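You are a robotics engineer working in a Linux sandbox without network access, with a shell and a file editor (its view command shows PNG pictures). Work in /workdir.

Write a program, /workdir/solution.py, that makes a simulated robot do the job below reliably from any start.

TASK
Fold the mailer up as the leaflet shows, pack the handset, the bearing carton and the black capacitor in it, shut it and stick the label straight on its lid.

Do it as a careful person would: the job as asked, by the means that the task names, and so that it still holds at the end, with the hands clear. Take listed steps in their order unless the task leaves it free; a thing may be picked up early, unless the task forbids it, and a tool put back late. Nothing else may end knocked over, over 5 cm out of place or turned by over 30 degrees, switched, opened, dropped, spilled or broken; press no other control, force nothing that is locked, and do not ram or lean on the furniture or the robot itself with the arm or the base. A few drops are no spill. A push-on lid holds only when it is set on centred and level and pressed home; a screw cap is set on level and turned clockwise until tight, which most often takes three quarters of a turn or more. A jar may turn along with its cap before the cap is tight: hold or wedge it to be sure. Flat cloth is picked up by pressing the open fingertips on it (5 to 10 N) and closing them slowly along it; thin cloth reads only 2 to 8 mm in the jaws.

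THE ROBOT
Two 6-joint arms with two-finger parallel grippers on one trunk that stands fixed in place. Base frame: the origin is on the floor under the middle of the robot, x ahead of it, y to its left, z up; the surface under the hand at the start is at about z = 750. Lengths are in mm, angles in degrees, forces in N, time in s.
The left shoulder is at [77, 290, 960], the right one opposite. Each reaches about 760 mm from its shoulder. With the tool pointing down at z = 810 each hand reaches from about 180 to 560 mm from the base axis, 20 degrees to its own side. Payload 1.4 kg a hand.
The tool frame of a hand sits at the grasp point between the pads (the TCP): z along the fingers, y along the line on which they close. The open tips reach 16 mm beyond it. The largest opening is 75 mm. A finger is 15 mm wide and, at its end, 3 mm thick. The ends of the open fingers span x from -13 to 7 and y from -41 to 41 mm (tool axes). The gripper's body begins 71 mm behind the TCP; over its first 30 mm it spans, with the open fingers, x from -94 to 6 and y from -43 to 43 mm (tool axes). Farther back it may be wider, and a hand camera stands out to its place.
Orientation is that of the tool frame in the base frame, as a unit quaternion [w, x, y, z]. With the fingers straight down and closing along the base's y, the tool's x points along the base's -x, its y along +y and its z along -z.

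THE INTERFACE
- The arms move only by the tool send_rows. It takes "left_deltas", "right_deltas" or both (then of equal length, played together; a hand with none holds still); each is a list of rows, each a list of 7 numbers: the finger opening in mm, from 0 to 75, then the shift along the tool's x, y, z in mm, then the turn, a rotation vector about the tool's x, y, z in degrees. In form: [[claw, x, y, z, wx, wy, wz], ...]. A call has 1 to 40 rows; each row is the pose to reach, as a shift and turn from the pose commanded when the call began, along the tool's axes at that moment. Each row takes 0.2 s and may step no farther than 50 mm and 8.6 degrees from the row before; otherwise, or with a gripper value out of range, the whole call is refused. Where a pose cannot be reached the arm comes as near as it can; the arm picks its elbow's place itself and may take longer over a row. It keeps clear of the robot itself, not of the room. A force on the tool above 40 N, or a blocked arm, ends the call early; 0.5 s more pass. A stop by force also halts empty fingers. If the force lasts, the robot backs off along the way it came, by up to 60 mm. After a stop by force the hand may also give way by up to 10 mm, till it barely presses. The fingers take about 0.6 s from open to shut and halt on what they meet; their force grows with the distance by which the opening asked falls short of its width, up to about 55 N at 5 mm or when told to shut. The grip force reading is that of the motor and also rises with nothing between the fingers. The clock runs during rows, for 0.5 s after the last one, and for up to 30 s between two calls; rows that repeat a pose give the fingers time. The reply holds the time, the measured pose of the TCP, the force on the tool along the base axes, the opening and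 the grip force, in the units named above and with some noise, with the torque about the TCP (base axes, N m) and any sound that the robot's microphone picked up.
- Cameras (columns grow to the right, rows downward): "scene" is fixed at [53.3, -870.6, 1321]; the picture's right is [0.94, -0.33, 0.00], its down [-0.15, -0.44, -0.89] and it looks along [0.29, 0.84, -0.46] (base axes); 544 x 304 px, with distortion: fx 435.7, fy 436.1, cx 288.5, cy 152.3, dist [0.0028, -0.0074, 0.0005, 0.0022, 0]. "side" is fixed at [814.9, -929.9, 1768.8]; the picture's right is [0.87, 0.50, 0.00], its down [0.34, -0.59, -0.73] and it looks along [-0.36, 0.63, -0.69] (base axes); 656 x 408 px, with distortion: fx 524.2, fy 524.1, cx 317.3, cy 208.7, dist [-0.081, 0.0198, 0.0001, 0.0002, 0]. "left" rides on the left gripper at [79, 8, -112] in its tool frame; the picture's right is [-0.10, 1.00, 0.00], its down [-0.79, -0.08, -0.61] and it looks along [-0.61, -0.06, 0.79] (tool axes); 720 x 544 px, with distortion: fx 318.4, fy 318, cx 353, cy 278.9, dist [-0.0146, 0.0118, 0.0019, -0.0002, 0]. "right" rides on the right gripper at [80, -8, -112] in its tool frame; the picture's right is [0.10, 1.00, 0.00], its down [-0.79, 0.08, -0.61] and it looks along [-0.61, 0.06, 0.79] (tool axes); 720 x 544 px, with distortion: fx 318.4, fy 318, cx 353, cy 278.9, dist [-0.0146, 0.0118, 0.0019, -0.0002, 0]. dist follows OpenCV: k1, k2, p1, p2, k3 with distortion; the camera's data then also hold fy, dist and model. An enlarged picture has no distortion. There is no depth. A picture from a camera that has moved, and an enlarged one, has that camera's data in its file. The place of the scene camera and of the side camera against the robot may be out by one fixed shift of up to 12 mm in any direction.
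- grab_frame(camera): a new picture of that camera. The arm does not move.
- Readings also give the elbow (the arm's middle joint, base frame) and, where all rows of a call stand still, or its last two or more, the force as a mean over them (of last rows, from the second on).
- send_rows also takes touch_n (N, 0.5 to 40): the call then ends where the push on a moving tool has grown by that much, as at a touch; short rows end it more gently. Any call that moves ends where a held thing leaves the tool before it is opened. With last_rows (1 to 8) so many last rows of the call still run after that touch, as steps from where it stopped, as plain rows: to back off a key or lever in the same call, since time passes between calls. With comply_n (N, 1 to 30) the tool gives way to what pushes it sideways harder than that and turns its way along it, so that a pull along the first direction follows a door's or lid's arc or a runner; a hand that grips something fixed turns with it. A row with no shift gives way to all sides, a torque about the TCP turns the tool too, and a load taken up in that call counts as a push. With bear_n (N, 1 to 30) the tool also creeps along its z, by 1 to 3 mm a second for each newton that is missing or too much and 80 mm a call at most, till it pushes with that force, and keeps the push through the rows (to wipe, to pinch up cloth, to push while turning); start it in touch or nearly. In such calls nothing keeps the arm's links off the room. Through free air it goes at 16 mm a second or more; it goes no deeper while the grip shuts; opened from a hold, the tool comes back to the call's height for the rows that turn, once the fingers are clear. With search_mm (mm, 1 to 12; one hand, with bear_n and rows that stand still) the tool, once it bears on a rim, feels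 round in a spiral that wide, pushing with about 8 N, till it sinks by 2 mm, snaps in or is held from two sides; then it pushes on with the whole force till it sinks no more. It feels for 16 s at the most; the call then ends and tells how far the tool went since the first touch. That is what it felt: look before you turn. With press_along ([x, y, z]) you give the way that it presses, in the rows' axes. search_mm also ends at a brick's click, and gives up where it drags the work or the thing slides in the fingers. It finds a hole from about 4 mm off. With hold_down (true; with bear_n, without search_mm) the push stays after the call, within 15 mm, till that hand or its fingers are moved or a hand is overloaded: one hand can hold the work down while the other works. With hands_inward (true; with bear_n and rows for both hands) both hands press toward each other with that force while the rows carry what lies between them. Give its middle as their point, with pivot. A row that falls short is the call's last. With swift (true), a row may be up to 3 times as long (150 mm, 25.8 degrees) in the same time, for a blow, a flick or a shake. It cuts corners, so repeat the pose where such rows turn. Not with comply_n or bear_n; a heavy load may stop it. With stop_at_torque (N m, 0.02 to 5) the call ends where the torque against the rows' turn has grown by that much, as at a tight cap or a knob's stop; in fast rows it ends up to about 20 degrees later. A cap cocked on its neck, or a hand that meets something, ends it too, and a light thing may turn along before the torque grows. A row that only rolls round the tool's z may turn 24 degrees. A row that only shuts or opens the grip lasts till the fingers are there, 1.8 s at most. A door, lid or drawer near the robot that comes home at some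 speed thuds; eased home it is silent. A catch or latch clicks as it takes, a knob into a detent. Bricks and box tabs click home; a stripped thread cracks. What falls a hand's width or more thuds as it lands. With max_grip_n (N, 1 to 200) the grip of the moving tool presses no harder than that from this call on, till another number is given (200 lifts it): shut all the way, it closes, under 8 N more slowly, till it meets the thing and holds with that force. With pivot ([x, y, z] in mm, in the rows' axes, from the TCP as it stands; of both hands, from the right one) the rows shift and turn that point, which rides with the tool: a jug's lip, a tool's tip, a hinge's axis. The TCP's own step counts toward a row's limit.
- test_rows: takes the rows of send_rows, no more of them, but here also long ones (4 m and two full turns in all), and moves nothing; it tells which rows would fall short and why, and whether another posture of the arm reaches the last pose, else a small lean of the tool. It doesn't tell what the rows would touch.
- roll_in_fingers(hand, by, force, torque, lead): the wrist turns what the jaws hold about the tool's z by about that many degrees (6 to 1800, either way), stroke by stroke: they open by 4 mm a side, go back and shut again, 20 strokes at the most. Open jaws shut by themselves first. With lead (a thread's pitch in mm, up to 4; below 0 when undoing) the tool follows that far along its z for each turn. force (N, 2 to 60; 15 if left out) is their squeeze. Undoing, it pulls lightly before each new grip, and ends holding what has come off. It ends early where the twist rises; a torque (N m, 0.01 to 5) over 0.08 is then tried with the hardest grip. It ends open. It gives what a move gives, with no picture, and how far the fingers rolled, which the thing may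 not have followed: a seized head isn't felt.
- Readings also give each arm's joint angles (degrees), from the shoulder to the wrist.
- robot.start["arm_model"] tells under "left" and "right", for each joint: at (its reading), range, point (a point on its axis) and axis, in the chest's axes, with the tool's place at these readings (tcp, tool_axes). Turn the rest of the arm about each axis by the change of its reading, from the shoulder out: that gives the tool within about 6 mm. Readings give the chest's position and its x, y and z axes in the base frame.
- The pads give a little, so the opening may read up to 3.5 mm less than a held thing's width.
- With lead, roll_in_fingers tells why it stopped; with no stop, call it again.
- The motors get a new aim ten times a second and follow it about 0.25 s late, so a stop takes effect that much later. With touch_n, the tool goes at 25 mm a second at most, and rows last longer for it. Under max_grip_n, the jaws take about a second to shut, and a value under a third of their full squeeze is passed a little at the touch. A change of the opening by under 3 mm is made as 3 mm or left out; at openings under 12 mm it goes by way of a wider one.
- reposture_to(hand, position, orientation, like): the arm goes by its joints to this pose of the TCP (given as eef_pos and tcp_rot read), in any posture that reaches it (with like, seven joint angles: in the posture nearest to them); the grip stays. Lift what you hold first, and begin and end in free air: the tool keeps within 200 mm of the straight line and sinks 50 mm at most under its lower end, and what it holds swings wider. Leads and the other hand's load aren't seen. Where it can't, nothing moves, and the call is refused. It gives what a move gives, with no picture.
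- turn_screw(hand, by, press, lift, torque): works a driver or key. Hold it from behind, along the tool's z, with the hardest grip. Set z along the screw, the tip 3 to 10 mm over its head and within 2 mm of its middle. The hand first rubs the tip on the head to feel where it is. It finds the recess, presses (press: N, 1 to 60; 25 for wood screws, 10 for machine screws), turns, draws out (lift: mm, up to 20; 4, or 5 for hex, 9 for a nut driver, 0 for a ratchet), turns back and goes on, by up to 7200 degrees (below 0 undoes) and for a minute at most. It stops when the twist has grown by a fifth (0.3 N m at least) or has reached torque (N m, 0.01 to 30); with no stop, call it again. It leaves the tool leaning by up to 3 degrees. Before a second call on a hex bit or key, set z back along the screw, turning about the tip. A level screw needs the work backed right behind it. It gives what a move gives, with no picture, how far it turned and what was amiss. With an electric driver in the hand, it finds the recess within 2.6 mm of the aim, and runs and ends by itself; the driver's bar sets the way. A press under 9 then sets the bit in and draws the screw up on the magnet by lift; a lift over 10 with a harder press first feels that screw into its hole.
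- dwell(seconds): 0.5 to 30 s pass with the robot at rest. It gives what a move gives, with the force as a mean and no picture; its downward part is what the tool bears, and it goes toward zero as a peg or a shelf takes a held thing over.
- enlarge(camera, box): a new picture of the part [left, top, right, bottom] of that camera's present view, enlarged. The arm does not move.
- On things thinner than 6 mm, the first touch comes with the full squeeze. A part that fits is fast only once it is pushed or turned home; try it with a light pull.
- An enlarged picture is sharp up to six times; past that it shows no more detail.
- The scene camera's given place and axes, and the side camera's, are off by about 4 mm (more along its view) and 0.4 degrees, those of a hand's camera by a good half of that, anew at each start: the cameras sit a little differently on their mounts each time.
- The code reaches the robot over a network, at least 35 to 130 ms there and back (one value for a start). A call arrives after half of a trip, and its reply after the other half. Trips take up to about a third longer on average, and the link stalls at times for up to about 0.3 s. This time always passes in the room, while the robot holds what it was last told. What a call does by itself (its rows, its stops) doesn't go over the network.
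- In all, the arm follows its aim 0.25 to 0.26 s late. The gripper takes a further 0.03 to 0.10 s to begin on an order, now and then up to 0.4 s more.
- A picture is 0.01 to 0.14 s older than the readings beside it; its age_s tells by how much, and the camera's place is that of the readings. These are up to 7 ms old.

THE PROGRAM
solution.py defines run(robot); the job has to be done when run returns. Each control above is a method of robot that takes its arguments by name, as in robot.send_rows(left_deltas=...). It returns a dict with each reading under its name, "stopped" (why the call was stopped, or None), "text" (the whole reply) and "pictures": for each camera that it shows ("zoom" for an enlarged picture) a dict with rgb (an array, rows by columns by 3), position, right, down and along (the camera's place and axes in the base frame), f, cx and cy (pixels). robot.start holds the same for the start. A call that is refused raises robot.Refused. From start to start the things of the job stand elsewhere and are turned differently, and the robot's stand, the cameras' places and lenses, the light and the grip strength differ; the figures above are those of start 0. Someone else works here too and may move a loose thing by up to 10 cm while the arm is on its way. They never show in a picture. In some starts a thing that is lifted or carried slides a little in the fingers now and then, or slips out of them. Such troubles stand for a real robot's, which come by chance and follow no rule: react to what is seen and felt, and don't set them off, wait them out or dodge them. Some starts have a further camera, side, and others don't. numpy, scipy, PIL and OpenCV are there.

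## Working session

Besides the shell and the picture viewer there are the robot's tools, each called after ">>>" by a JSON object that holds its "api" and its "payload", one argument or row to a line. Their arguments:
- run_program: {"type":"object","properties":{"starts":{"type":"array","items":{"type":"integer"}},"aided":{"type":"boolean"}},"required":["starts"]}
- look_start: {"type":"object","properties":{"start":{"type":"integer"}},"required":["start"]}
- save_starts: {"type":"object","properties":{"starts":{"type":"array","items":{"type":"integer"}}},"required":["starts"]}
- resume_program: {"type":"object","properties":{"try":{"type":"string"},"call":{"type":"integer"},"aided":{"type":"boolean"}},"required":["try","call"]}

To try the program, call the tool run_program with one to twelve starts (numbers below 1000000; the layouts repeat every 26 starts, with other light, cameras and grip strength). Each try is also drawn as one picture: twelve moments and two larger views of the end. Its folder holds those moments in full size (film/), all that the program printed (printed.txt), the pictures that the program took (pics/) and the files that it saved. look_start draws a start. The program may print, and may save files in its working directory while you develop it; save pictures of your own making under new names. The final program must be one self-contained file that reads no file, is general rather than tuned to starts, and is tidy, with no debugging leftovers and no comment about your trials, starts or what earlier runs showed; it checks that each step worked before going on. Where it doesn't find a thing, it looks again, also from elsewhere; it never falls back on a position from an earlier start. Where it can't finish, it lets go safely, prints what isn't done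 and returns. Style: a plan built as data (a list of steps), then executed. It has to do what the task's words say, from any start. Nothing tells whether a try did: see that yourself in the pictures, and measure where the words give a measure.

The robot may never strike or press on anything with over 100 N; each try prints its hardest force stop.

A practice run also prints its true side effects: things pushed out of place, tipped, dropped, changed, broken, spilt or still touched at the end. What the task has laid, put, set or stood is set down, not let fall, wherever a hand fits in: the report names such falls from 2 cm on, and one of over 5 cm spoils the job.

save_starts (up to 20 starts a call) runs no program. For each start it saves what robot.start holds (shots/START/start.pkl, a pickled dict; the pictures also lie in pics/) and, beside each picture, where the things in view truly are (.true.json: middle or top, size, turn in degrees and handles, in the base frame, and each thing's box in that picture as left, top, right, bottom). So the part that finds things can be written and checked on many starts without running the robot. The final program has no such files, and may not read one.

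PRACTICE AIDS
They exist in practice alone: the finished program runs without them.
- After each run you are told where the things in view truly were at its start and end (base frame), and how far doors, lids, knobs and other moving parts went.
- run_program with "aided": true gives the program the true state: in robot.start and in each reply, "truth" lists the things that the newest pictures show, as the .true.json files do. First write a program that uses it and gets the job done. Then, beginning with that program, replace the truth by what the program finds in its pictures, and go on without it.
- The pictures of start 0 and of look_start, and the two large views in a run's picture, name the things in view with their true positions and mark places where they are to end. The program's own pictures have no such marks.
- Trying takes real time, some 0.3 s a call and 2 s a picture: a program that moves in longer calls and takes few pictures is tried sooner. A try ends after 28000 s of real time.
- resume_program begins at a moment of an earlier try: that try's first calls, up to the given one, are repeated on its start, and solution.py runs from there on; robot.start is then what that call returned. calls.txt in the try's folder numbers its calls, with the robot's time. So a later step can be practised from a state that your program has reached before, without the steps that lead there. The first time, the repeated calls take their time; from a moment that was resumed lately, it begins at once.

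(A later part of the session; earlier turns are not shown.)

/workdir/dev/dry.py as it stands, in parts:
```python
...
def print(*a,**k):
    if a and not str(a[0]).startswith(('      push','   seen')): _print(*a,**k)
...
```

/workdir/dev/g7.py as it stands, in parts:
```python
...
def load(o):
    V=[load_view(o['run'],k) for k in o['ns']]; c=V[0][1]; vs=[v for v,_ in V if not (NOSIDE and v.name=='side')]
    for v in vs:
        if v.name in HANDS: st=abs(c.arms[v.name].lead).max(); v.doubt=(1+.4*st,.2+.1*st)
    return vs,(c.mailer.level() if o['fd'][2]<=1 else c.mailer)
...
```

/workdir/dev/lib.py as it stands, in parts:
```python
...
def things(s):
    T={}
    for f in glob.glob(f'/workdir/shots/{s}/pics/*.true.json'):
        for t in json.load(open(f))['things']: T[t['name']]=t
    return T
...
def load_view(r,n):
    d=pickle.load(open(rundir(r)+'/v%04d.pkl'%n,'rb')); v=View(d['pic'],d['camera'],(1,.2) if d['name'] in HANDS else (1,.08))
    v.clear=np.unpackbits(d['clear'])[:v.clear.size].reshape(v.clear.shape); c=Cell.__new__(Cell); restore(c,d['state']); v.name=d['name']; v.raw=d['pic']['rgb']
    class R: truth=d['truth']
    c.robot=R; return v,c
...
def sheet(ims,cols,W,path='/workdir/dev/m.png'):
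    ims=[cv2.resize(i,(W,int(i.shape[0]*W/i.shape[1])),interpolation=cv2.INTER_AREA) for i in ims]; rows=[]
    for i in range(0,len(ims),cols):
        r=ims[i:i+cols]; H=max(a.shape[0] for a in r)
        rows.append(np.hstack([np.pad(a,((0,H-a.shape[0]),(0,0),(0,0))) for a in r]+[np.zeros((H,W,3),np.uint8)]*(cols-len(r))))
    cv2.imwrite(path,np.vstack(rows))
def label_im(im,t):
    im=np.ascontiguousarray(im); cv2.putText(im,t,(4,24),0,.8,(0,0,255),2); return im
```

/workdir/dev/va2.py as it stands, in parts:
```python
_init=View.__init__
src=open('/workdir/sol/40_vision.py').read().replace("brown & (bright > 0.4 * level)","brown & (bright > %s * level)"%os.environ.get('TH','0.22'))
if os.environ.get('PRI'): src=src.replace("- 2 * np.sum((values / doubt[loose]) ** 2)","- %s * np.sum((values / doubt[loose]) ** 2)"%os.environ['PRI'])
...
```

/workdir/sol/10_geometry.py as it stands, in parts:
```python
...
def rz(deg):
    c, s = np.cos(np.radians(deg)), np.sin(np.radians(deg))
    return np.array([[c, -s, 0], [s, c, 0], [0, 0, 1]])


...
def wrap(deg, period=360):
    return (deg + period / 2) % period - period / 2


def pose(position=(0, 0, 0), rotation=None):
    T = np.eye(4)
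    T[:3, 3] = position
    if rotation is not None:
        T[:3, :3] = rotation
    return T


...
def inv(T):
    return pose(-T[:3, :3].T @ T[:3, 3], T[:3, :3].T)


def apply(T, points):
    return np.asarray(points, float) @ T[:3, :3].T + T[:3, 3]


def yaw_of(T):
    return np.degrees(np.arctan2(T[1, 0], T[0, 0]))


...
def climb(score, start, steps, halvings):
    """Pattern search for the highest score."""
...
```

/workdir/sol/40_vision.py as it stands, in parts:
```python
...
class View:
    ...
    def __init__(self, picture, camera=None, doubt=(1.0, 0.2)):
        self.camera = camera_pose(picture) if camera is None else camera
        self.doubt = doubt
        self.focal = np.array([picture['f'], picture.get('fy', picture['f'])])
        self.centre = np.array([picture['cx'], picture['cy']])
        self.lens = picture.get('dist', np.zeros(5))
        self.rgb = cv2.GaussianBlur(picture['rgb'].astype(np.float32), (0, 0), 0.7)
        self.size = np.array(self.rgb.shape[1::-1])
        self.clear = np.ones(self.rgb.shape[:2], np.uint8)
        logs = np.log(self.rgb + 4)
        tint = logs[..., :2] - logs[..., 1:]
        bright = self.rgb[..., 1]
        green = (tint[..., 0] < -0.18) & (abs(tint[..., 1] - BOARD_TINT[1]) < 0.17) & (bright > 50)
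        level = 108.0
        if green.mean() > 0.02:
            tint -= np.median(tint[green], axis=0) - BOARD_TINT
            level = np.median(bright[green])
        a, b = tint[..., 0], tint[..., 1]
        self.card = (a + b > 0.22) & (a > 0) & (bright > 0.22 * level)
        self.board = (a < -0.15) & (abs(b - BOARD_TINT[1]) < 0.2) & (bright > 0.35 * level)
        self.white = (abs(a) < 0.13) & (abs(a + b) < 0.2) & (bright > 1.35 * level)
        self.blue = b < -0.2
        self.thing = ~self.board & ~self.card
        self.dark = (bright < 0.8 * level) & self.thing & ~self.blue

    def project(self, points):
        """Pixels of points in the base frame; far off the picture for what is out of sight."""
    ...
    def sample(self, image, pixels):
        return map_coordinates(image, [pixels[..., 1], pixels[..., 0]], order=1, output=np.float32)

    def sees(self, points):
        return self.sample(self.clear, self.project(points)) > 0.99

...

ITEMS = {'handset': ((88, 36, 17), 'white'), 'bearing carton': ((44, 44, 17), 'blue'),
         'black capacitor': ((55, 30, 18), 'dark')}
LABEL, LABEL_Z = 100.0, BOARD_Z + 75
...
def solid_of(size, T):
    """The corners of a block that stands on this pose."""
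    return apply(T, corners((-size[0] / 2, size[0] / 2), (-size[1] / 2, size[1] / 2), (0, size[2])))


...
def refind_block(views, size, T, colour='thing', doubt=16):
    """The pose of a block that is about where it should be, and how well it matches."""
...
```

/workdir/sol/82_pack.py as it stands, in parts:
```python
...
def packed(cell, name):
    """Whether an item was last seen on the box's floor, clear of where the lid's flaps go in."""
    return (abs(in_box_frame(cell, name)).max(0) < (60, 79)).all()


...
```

```bash
cd /workdir && cat > dev/h5.py <<'EOF'
# regression of item tracking
exec(open('/workdir/dev/lib.py').read())
import multiprocessing as mp
cv2.setNumThreads(1)
L=pickle.load(open('/workdir/dev/items.pkl','rb'))
def track(c,v,name,T): return refind_block([v],ITEMS[name][0],T)
for a in sys.argv[1:]:
    if a.endswith('.py'): exec(open(a).read())
def job(o):
    v,c=load_view(o['run'],o['n']); rg=np.random.default_rng(o['n']); name=o['name']; z=762+1.6*o['inbox']
    yaw=o['yaw']+(90 if name=='handset' else 0); T0=pose((*o['pos'][:2],z),rz(yaw))
    if name!='bearing carton' and abs(wrap(yaw_of(c.items[name])-yaw,180))>45: T0=T0@pose(rotation=rz(90))
    T,m=track(c,v,name,T0@pose((*rg.uniform(-8,8,2),0),rz(rg.uniform(-8,8))))
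    e=inv(T0)@T; neg=0
    for _ in range(20):
        a=rg.uniform(0,6.3); P=T0[:2,3]+rg.uniform(40,90)*np.array([np.cos(a),np.sin(a)])
        if v.sees(np.array([[*P,z]]))[0] and P[0]>c.edge+10 and P[1]<c.end-20 and all(np.linalg.norm(I[:2,3]-P)>50 for k,I in c.items.items() if k!=name) and (packed(c,name) or np.linalg.norm(P-c.mailer.floor[:2,3])>130):
            Tn,mn=track(c,v,name,pose((*P,z),T0[:3,:3])); neg=mn if np.linalg.norm(Tn[:2,3]-T0[:2,3])>12 else 0; break
    return e[0,3],e[1,3],wrap(yaw_of(e),90),m,neg
if __name__=='__main__':
    R=np.array(mp.Pool(2).map(job,L,4))
    for name in ITEMS:
        for key in ('far','near','box'):
            k=[i for i,o in enumerate(L) if o['name']==name and ('box' if o['inbox'] else 'near' if o['h']<60 else 'far')==key]; r=R[k]
            print('%-16s %-4s n%3d along %.1f/%.1f across %.1f/%.1f yaw %.1f/%.1f match min %.2f p10 %.2f med %.2f | neg p90 %.2f max %.2f'%(name,key,len(k),*[f(abs(r[:,j])) for j in range(3) for f in (np.median,np.max)],r[:,3].min(),np.percentile(r[:,3],10),np.median(r[:,3]),np.percentile(r[:,4],90),r[:,4].max()))
    if 'v' in sys.argv:
        for o,r in zip(L,R):
            if r[3]<.5 or abs(r[:2]).max()>6 or abs(r[2])>7: print(o['run'],o['n'],o['name'],o['inbox'],r.round(2).tolist())
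EOF
cat > dev/vb1.py <<'EOF'
OFF=eval(os.environ.get('OFF','[0.7,1.5,3,5]'))
def match_solid(views, colours, solid):
    scores = []
    for view in views:
        hull = cv2.convexHull(view.project(solid).astype(np.float32))[:, 0]
        sides = np.roll(hull, -1, 0) - hull
        lengths = np.linalg.norm(sides, axis=1) + 1e-6
        outward = sides[:, ::-1] * (1, -1) / lengths[:, None]
        spots = hull[:, None, None] + np.linspace(0.1, 0.9, 9)[:, None, None] * sides[:, None, None]
        scale = max(1, view.focal[0] / apply(inv(view.camera), solid)[:, 2].mean())
        across = scale * np.array(OFF)[:, None] * outward[:, None, None]
        clear = view.sample(view.clear, spots + across) * view.sample(view.clear, spots - across)
        contrast = sum(view.sample(getattr(view, c), spots - across) - view.sample(getattr(view, c), spots + across) for c in colours).clip(-1,1) * clear
        scores.append([(contrast.mean((1, 2)) @ lengths) / lengths.sum(), (clear.mean((1, 2)) @ lengths) / lengths.sum()])
    contrast, seen = np.sum(scores, axis=0)
    return contrast / max(seen, 0.8)
def track(c,v,name,T): return refind_block([v],ITEMS[name][0],T,('thing',ITEMS[name][1]) if not os.environ.get('ONLY') else ('thing',))
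EOF
export OMP_NUM_THREADS=1; python3 dev/h5.py; echo; ONLY=1 python3 dev/h5.py dev/vb1.py; echo; python3 dev/h5.py dev/vb1.py v
```

```text
handset          far  n 64 along 2.0/17.1 across 1.2/6.4 yaw 0.4/14.6 match min 0.25 p10 0.44 med 0.69 | neg p90 0.26 max 0.52
handset          near n 24 along 4.9/10.4 across 1.7/3.4 yaw 0.3/6.9 match min 0.36 p10 0.50 med 0.65 | neg p90 0.32 max 0.42
handset          box  n  7 along 0.9/2.3 across 1.1/2.1 yaw 0.2/0.5 match min 0.73 p10 0.78 med 0.84 | neg p90 0.44 max 0.56
bearing carton   far  n 66 along 1.1/11.3 across 1.2/18.5 yaw 0.7/17.0 match min 0.24 p10 0.45 med 0.60 | neg p90 0.14 max 0.25
bearing carton   near n 18 along 2.4/8.6 across 1.8/4.7 yaw 0.9/19.4 match min 0.30 p10 0.35 med 0.44 | neg p90 0.14 max 0.18
bearing carton   box  n 22 along 0.5/2.7 across 1.4/14.4 yaw 0.3/8.7 match min 0.43 p10 0.45 med 0.64 | neg p90 0.20 max 0.23
black capacitor  far  n 35 along 2.2/23.6 across 1.4/4.8 yaw 0.5/4.1 match min 0.36 p10 0.49 med 0.67 | neg p90 0.32 max 0.50
black capacitor  near n 12 along 2.2/12.7 across 1.6/6.1 yaw 2.0/9.7 match min 0.35 p10 0.36 med 0.59 | neg p90 0.05 max 0.26
black capacitor  box  n 22 along 3.6/14.9 across 1.5/3.8 yaw 2.0/11.6 match min 0.36 p10 0.44 med 0.49 | neg p90 0.19 max 0.46

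handset          far  n 64 along 1.9/9.9 across 0.9/5.9 yaw 0.4/13.7 match min 0.25 p10 0.61 med 0.83 | neg p90 0.33 max 0.68
handset          near n 24 along 5.4/8.2 across 1.5/3.4 yaw 0.7/5.0 match min 0.46 p10 0.70 med 0.81 | neg p90 0.43 max 0.50
handset          box  n  7 along 0.2/2.2 across 1.1/2.0 yaw 0.1/0.6 match min 0.76 p10 0.82 med 0.87 | neg p90 0.45 max 0.58
bearing carton   far  n 66 along 1.1/10.1 across 1.1/4.1 yaw 0.7/7.3 match min 0.50 p10 0.53 med 0.71 | neg p90 0.14 max 0.29
bearing carton   near n 18 along 2.6/7.9 across 1.5/4.7 yaw 1.3/16.4 match min 0.43 p10 0.47 med 0.64 | neg p90 0.19 max 0.38
bearing carton   box  n 22 along 0.5/2.7 across 1.1/12.6 yaw 0.5/8.7 match min 0.48 p10 0.56 med 0.69 | neg p90 0.22 max 0.29
black capacitor  far  n 35 along 1.9/9.9 across 1.3/6.9 yaw 0.6/8.9 match min 0.56 p10 0.59 med 0.77 | neg p90 0.35 max 0.64
black capacitor  near n 12 along 1.3/6.5 across 1.0/3.1 yaw 1.0/9.2 match min 0.50 p10 0.55 med 0.83 | neg p90 0.04 max 0.08
black capacitor  box  n 22 along 2.7/15.0 across 1.5/3.6 yaw 2.1/12.0 match min 0.42 p10 0.45 med 0.56 | neg p90 0.25 max 0.48

handset          far  n 64 along 2.1/16.4 across 0.7/3.8 yaw 0.4/13.1 match min 0.39 p10 0.79 med 0.95 | neg p90 0.41 max 0.64
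handset          near n 24 along 6.1/21.7 across 1.5/3.3 yaw 1.0/1.9 match min 0.59 p10 0.73 med 0.88 | neg p90 0.38 max 0.50
handset          box  n  7 along 1.2/2.3 across 1.2/2.1 yaw 0.5/0.8 match min 0.89 p10 0.90 med 0.91 | neg p90 0.44 max 0.47
bearing carton   far  n 66 along 1.1/4.7 across 1.0/3.5 yaw 0.5/1.3 match min 0.85 p10 0.92 med 0.98 | neg p90 0.30 max 0.37
bearing carton   near n 18 along 1.4/2.9 across 1.6/3.1 yaw 0.6/8.3 match min 0.78 p10 0.81 med 0.98 | neg p90 0.34 max 0.50
bearing carton   box  n 22 along 0.5/2.5 across 0.8/15.2 yaw 0.6/3.0 match min 0.53 p10 0.89 med 0.93 | neg p90 0.24 max 0.43
black capacitor  far  n 35 along 1.4/9.7 across 1.1/6.8 yaw 0.9/9.1 match min 0.59 p10 0.63 med 0.80 | neg p90 0.33 max 0.50
black capacitor  near n 12 along 1.6/11.4 across 1.2/7.1 yaw 1.1/6.0 match min 0.44 p10 0.58 med 0.84 | neg p90 0.09 max 0.15
black capacitor  box  n 22 along 3.2/14.7 across 0.9/3.7 yaw 2.7/21.5 match min 0.45 p10 0.47 med 0.59 | neg p90 0.22 max 0.28
076_start22 103 black capacitor False [4.02, 6.76, -9.09, 0.68, 0.0]
076_start3 774 black capacitor False [-8.13, 1.87, -0.94, 0.89, 0.22]
077_start17 903 black capacitor False [-9.7, 2.44, -0.54, 0.87, 0.0]
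081_start0 760 black capacitor True [-8.77, 1.43, 2.89, 0.6, 0.1]
081_start0 770 handset False [-6.0, -3.02, -1.31, 0.59, 0.5]
081_start0 813 handset False [-21.66, -1.52, -0.06, 0.74, 0.02]
081_start0 864 handset False [-16.37, -0.88, -0.83, 0.8, 0.0]
081_start0 870 handset False [-14.74, -1.0, -0.46, 0.82, 0.0]
081_start1 689 bearing carton False [-0.35, 2.64, -8.34, 0.78, 0.0]
081_start1 853 black capacitor True [-14.72, -3.29, 2.54, 0.51, 0.28]
081_start1 863 handset False [-6.23, 1.18, 1.42, 0.83, 0.0]
081_start12 123 black capacitor False [2.67, -7.12, -5.97, 0.44, 0.08]
081_start13 887 handset False [14.38, 3.32, -13.09, 0.39, 0.05]
081_start13 890 handset False [6.61, -0.2, 0.13, 0.84, 0.31]
081_start13 893 handset False [-14.11, 0.34, -0.04, 0.78, 0.0]
081_start21 718 black capacitor False [-8.71, -1.89, -1.15, 0.82, 0.04]
081_start21 721 black capacitor False [-11.39, 0.11, -1.99, 0.77, 0.15]
081_start21 773 handset False [6.86, -1.42, 0.76, 0.99, 0.0]
081_start21 782 handset False [8.49, -1.34, 1.42, 0.98, 0.07]
081_start21 788 handset False [6.87, -2.41, 1.04, 0.98, 0.23]
081_start21 791 handset False [7.67, -1.76, 0.56, 0.99, 0.32]
081_start21 794 handset False [6.62, -1.66, 0.92, 0.98, 0.01]
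081_start21 797 handset False [7.19, -1.74, 1.2, 0.98, 0.02]
081_start21 815 handset False [-7.22, -0.04, -0.25, 0.55, 0.06]
081_start21 825 handset False [6.09, -2.44, 0.17, 0.99, 0.05]
081_start21 828 handset False [7.88, -1.64, 0.76, 0.99, 0.0]
081_start21 831 handset False [9.38, -1.48, 1.2, 0.98, 0.06]
081_start21 837 handset False [8.18, -1.24, 1.05, 0.98, 0.02]
081_start21 843 handset False [9.0, -1.84, 1.35, 0.98, 0.22]
081_start21 846 handset False [8.23, -2.17, 1.04, 0.97, 0.28]
081_start21 860 handset False [7.41, -1.34, -0.18, 0.51, 0.36]
081_start5 780 handset False [-6.23, 1.56, 1.87, 0.59, 0.23]
081_start9 699 bearing carton True [-2.46, 15.24, -2.99, 0.53, 0.22]
081_start9 747 black capacitor True [2.07, 3.67, 11.22, 0.46, 0.12]
081_start9 748 black capacitor True [2.03, 3.74, 10.94, 0.47, 0.17]
081_start9 764 black capacitor True [-1.35, -0.56, 21.54, 0.45, 0.07]
081_start9 768 black capacitor True [-7.94, 1.85, 1.08, 0.47, 0.14]
081_start9 786 black capacitor True [-8.34, 1.56, 3.41, 0.56, 0.03]
```

```bash
cd /workdir && python3 - <<'EOF'
exec(open('/workdir/dev/lib.py').read())
for s in (0,1,5,9,13,21): T=things(s); print([(n,T[n]['size']) for n in ITEMS])
EOF
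cat > dev/h6.py <<'EOF'
exec(open('/workdir/dev/h5.py').read().split("if __name__")[0]); exec(open('/workdir/dev/vb1.py').read())
def fit(o):
    v,c=load_view(o['run'],o['n']); name=o['name']; z=762+1.6*o['inbox']; yaw=o['yaw']+(90 if name=='handset' else 0); T0=pose((*o['pos'][:2],z),rz(yaw))
    if name!='bearing carton' and abs(wrap(yaw_of(c.items[name])-yaw,180))>45: T0=T0@pose(rotation=rz(90))
    sz=np.array(ITEMS[name][0],float)
    f=lambda p:match_solid([v],('thing',ITEMS[name][1]),solid_of(sz+(p[3],p[4],0),T0@pose((p[0],p[1],0),rz(p[2]))))
    p,m=max((climb(f,(0,0,0,d,0),(3,2,2,4,2),4) for d in(0,-8,8)),key=lambda r:r[1]); return (*p,m)
R=np.array(mp.Pool(2).map(fit,L,4))
for name in ITEMS:
    for key in ('far','near','box'):
        r=R[[i for i,o in enumerate(L) if o['name']==name and ('box' if o['inbox'] else 'near' if o['h']<60 else 'far')==key]]
        print(name,key,'dl',np.percentile(r[:,3],(10,50,90)),'dw',np.percentile(r[:,4],(10,50,90)),'along',np.percentile(abs(r[:,0]),(50,90,100)),'m %.2f'%np.median(r[:,5]))
EOF
OMP_NUM_THREADS=1 OFF="[0.5,1,2,3]" python3 dev/h6.py
python3 - <<'EOF'
exec(open('/workdir/dev/lib.py').read())
ims=[]
for r,n,name in (('081_start21',782,'handset'),('081_start0',813,'handset'),('081_start13',893,'handset'),('081_start21',721,'black capacitor'),('081_start1',853,'black capacitor'),('081_start9',747,'black capacitor')):
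    v,c=load_view(r,n); t=[t for t in c.robot.truth if t['name']==name][0]; P=apply(c.to_world,t['centre']); T=c.items[name].copy(); T[:2,3]=P[:2]
    im=v.raw[:,:,::-1].copy(); cl=np.dstack([v.thing*120+getattr(v,ITEMS[name][1])*130,v.board*150,v.card*150]).astype(np.uint8)*v.clear[...,None]
    px=v.project(solid_of(ITEMS[name][0],T)); u,w=px.mean(0).astype(int); h=int(np.ptp(px,axis=0).max()*.5+25)
    for a in (im,cl):
        cv2.polylines(a,[cv2.convexHull(px.astype(np.int32))],True,(255,255,0)); a=np.pad(a,((200,200),(200,200),(0,0))); ims.append(label_im(cv2.resize(a[w+200-h:w+200+h,u+200-h:u+200+h],(340,340)),str(n)))
sheet(ims,4,340)
EOF
```

```text
[('handset', [36.0, 88.0, 17.0]), ('bearing carton', [44.0, 44.0, 17.0]), ('black capacitor', [55.0, 30.0, 18.0])]
[('handset', [36.0, 88.0, 17.0]), ('bearing carton', [44.0, 44.0, 17.0]), ('black capacitor', [55.0, 30.0, 18.0])]
[('handset', [36.0, 88.0, 17.0]), ('bearing carton', [44.0, 44.0, 17.0]), ('black capacitor', [55.0, 30.0, 18.0])]
[('handset', [36.0, 88.0, 17.0]), ('bearing carton', [44.0, 44.0, 17.0]), ('black capacitor', [55.0, 30.0, 18.0])]
[('handset', [36.0, 88.0, 17.0]), ('bearing carton', [44.0, 44.0, 17.0]), ('black capacitor', [55.0, 30.0, 18.0])]
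[('handset', [36.0, 88.0, 17.0]), ('bearing carton', [44.0, 44.0, 17.0]), ('black capacitor', [55.0, 30.0, 18.0])]
handset far dl [-6.7 -2.5  1.6] dw [-1.2 -0.2  0.8] along [1.5 5.2 7.5] m 0.97
handset near dl [-5.7 -0.2  6.8] dw [-1.6 -0.6  0.5] along [3.  9.  9.4] m 0.96
handset box dl [-4.  -3.5 -2.5] dw [-1.4 -0.8 -0.3] along [0.8 0.8 0.8] m 0.99
bearing carton far dl [-0.5  0.5  1.8] dw [-0.2  0.5  1.2] along [1.1 2.2 4.9] m 0.97
bearing carton near dl [0.  0.5 1.2] dw [-0.8  0.2  1. ] along [1.3 2.5 3.4] m 0.99
bearing carton box dl [-1.5  0.   0.5] dw [-1.8 -0.6  1.8] along [0.8 1.5 3. ] m 0.94
black capacitor far dl [-8. -3. -1.] dw [-0.8 -0.2  2. ] along [1.5 5.2 7.1] m 0.83
black capacitor near dl [-8.4 -4.  -1. ] dw [-1.5 -0.8  0.2] along [0.9 5.8 6.4] m 0.88
black capacitor box dl [-8.  -5.5 -2.1] dw [-4.  -2.4 -1.2] along [0.9 3.  6.8] m 0.78
```

View /workdir/dev/m.png

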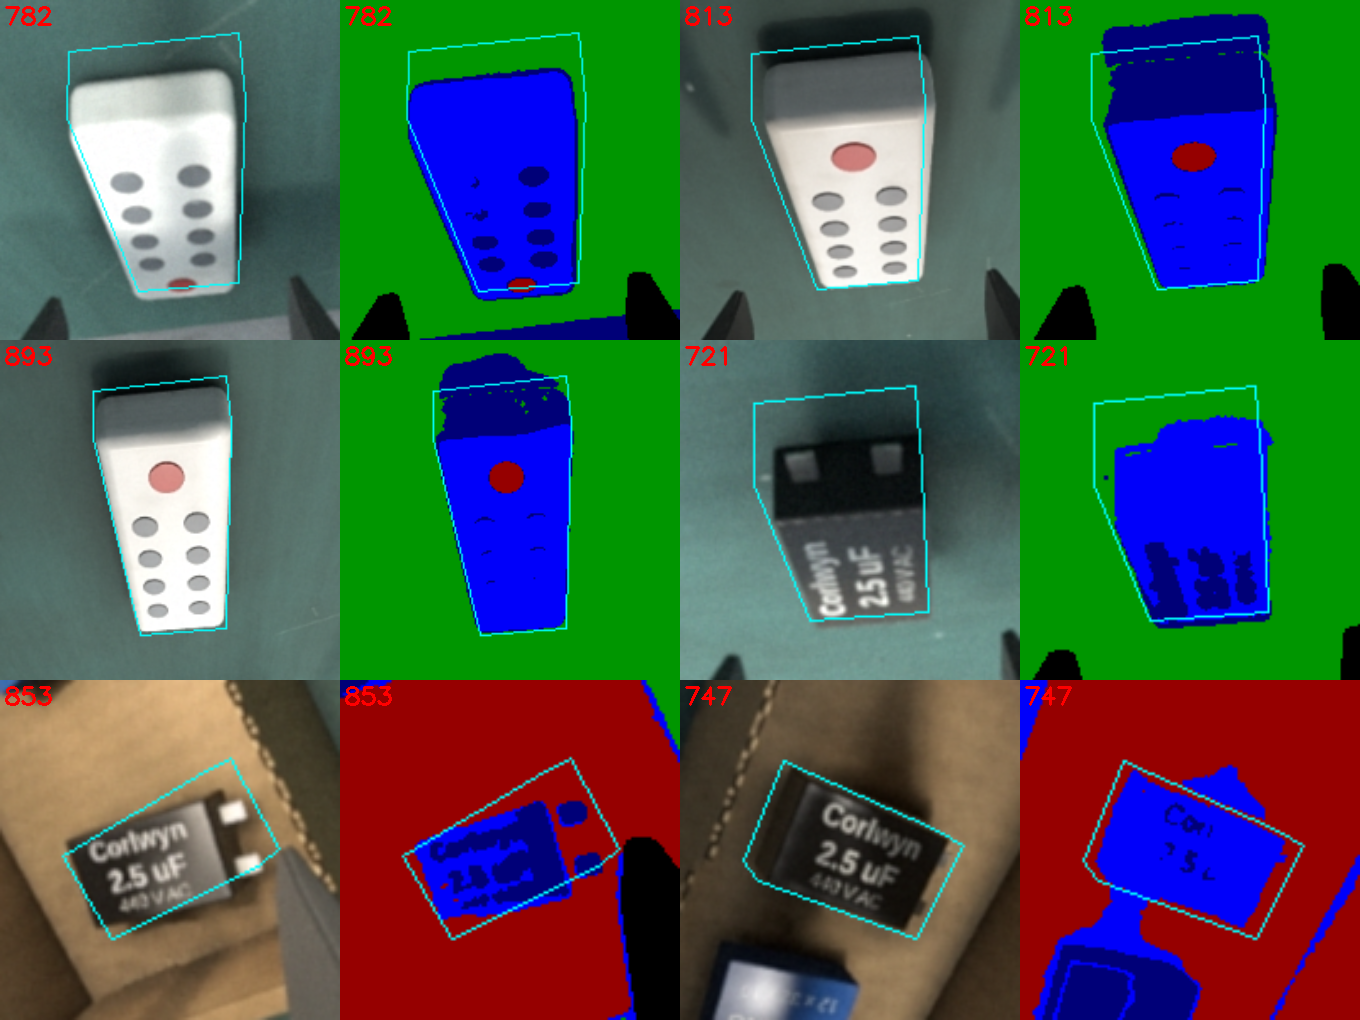

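```bash
cd /workdir && cat > dev/vb2.py <<'EOF'
src=open('/workdir/sol/40_vision.py').read().replace("(bright > 0.35 * level)","(bright > %s * level)"%os.environ.get('TB','0.2')).replace("(55, 30, 18)","(48, 30, 18)").replace("(88, 36, 17)","(86, 36, 17)")
exec(src); exec(open('/workdir/dev/vb1.py').read())
EOF
export OMP_NUM_THREADS=1; for t in 0.25 0.15; do TB=$t python3 dev/h5.py dev/vb2.py; echo; done; TB=0.2 python3 dev/h5.py dev/vb2.py v | grep -v start21
```

```text
handset          far  n 64 along 1.7/15.6 across 0.8/7.2 yaw 0.3/14.2 match min 0.43 p10 0.82 med 0.98 | neg p90 0.44 max 0.65
handset          near n 24 along 4.4/20.3 across 1.4/3.1 yaw 0.6/2.3 match min 0.73 p10 0.80 med 0.96 | neg p90 0.43 max 0.55
handset          box  n  7 along 0.6/1.1 across 1.2/2.2 yaw 0.2/0.8 match min 0.96 p10 0.97 med 0.98 | neg p90 0.42 max 0.49
bearing carton   far  n 66 along 1.0/4.7 across 0.9/3.5 yaw 0.4/1.4 match min 0.86 p10 0.92 med 0.98 | neg p90 0.30 max 0.37
bearing carton   near n 18 along 1.4/2.9 across 1.8/3.1 yaw 0.7/8.3 match min 0.77 p10 0.79 med 0.98 | neg p90 0.30 max 0.50
bearing carton   box  n 22 along 0.5/2.5 across 0.8/15.2 yaw 0.6/3.0 match min 0.53 p10 0.89 med 0.93 | neg p90 0.24 max 0.43
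black capacitor  far  n 35 along 3.5/8.4 across 1.4/4.8 yaw 0.6/2.5 match min 0.73 p10 0.76 med 0.89 | neg p90 0.34 max 0.48
black capacitor  near n 12 along 1.1/8.0 across 1.1/2.5 yaw 0.8/6.8 match min 0.67 p10 0.70 med 0.91 | neg p90 0.14 max 0.28
black capacitor  box  n 22 along 1.3/4.9 across 1.3/2.7 yaw 2.2/12.8 match min 0.53 p10 0.60 med 0.67 | neg p90 0.29 max 0.37

handset          far  n 64 along 1.5/17.7 across 0.9/7.2 yaw 0.4/12.7 match min 0.36 p10 0.87 med 0.98 | neg p90 0.47 max 0.65
handset          near n 24 along 2.0/8.0 across 1.5/3.1 yaw 0.4/1.6 match min 0.65 p10 0.90 med 0.96 | neg p90 0.44 max 0.55
handset          box  n  7 along 0.6/1.1 across 1.2/2.2 yaw 0.2/0.8 match min 0.96 p10 0.97 med 0.98 | neg p90 0.44 max 0.49
bearing carton   far  n 66 along 1.1/4.7 across 1.0/3.5 yaw 0.6/1.7 match min 0.86 p10 0.92 med 0.98 | neg p90 0.30 max 0.37
bearing carton   near n 18 along 1.3/3.4 across 1.2/3.1 yaw 0.6/1.7 match min 0.79 p10 0.91 med 0.99 | neg p90 0.31 max 0.49
bearing carton   box  n 22 along 0.5/2.5 across 0.8/15.2 yaw 0.6/3.0 match min 0.53 p10 0.89 med 0.93 | neg p90 0.24 max 0.43
black capacitor  far  n 35 along 2.8/22.1 across 1.6/4.6 yaw 0.6/10.3 match min 0.38 p10 0.74 med 0.89 | neg p90 0.37 max 0.44
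black capacitor  near n 12 along 2.0/9.0 across 1.0/2.7 yaw 0.6/2.5 match min 0.70 p10 0.71 med 0.91 | neg p90 0.14 max 0.28
black capacitor  box  n 22 along 1.3/4.9 across 1.3/2.7 yaw 2.2/12.8 match min 0.53 p10 0.60 med 0.67 | neg p90 0.29 max 0.37

handset          far  n 64 along 1.7/17.7 across 0.9/6.1 yaw 0.4/8.8 match min 0.43 p10 0.85 med 0.98 | neg p90 0.48 max 0.65
handset          near n 24 along 2.7/20.6 across 1.4/3.1 yaw 0.7/1.6 match min 0.59 p10 0.86 med 0.96 | neg p90 0.44 max 0.55
handset          box  n  7 along 0.6/1.1 across 1.2/2.2 yaw 0.2/0.8 match min 0.96 p10 0.97 med 0.98 | neg p90 0.42 max 0.49
bearing carton   far  n 66 along 1.1/4.7 across 1.0/3.5 yaw 0.5/1.4 match min 0.86 p10 0.92 med 0.98 | neg p90 0.30 max 0.37
bearing carton   near n 18 along 1.3/2.9 across 1.6/3.1 yaw 0.7/6.4 match min 0.79 p10 0.85 med 0.99 | neg p90 0.31 max 0.50
bearing carton   box  n 22 along 0.5/2.5 across 0.8/15.2 yaw 0.6/3.0 match min 0.53 p10 0.89 med 0.93 | neg p90 0.24 max 0.43
black capacitor  far  n 35 along 3.1/22.1 across 1.4/4.8 yaw 0.6/8.0 match min 0.38 p10 0.76 med 0.87 | neg p90 0.36 max 0.44
black capacitor  near n 12 along 1.7/8.0 across 1.1/2.9 yaw 0.6/3.2 match min 0.69 p10 0.71 med 0.90 | neg p90 0.14 max 0.28
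black capacitor  box  n 22 along 1.3/4.9 across 1.3/2.7 yaw 2.2/12.8 match min 0.53 p10 0.60 med 0.67 | neg p90 0.29 max 0.37
076_start2 154 black capacitor False [-6.73, 1.97, 0.14, 0.89, 0.0]
076_start2 189 black capacitor False [-6.92, -2.43, 0.62, 0.78, 0.39]
076_start22 103 black capacitor False [6.36, 4.8, -0.21, 0.84, 0.0]
076_start3 809 black capacitor False [22.11, 2.62, 8.03, 0.38, 0.32]
077_start17 903 black capacitor False [-6.44, 2.02, 0.96, 0.96, 0.0]
077_start17 952 black capacitor True [-3.92, -2.34, -12.77, 0.53, 0.0]
077_start2 206 black capacitor False [-6.64, 2.28, -0.05, 0.89, 0.05]
077_start2 239 black capacitor False [-8.36, 1.86, 0.42, 0.89, 0.21]
080_start2 78 black capacitor False [-7.77, 0.61, -0.09, 0.88, 0.04]
080_start2 113 black capacitor False [-7.57, 0.01, -0.43, 0.89, 0.0]
081_start0 813 handset False [-20.63, -1.38, -0.19, 0.73, 0.02]
081_start0 864 handset False [-15.63, -1.15, -0.46, 0.82, 0.0]
081_start5 777 handset False [10.93, 1.88, 0.85, 0.82, 0.11]
081_start9 699 bearing carton True [-2.46, 15.24, -2.99, 0.53, 0.22]
```

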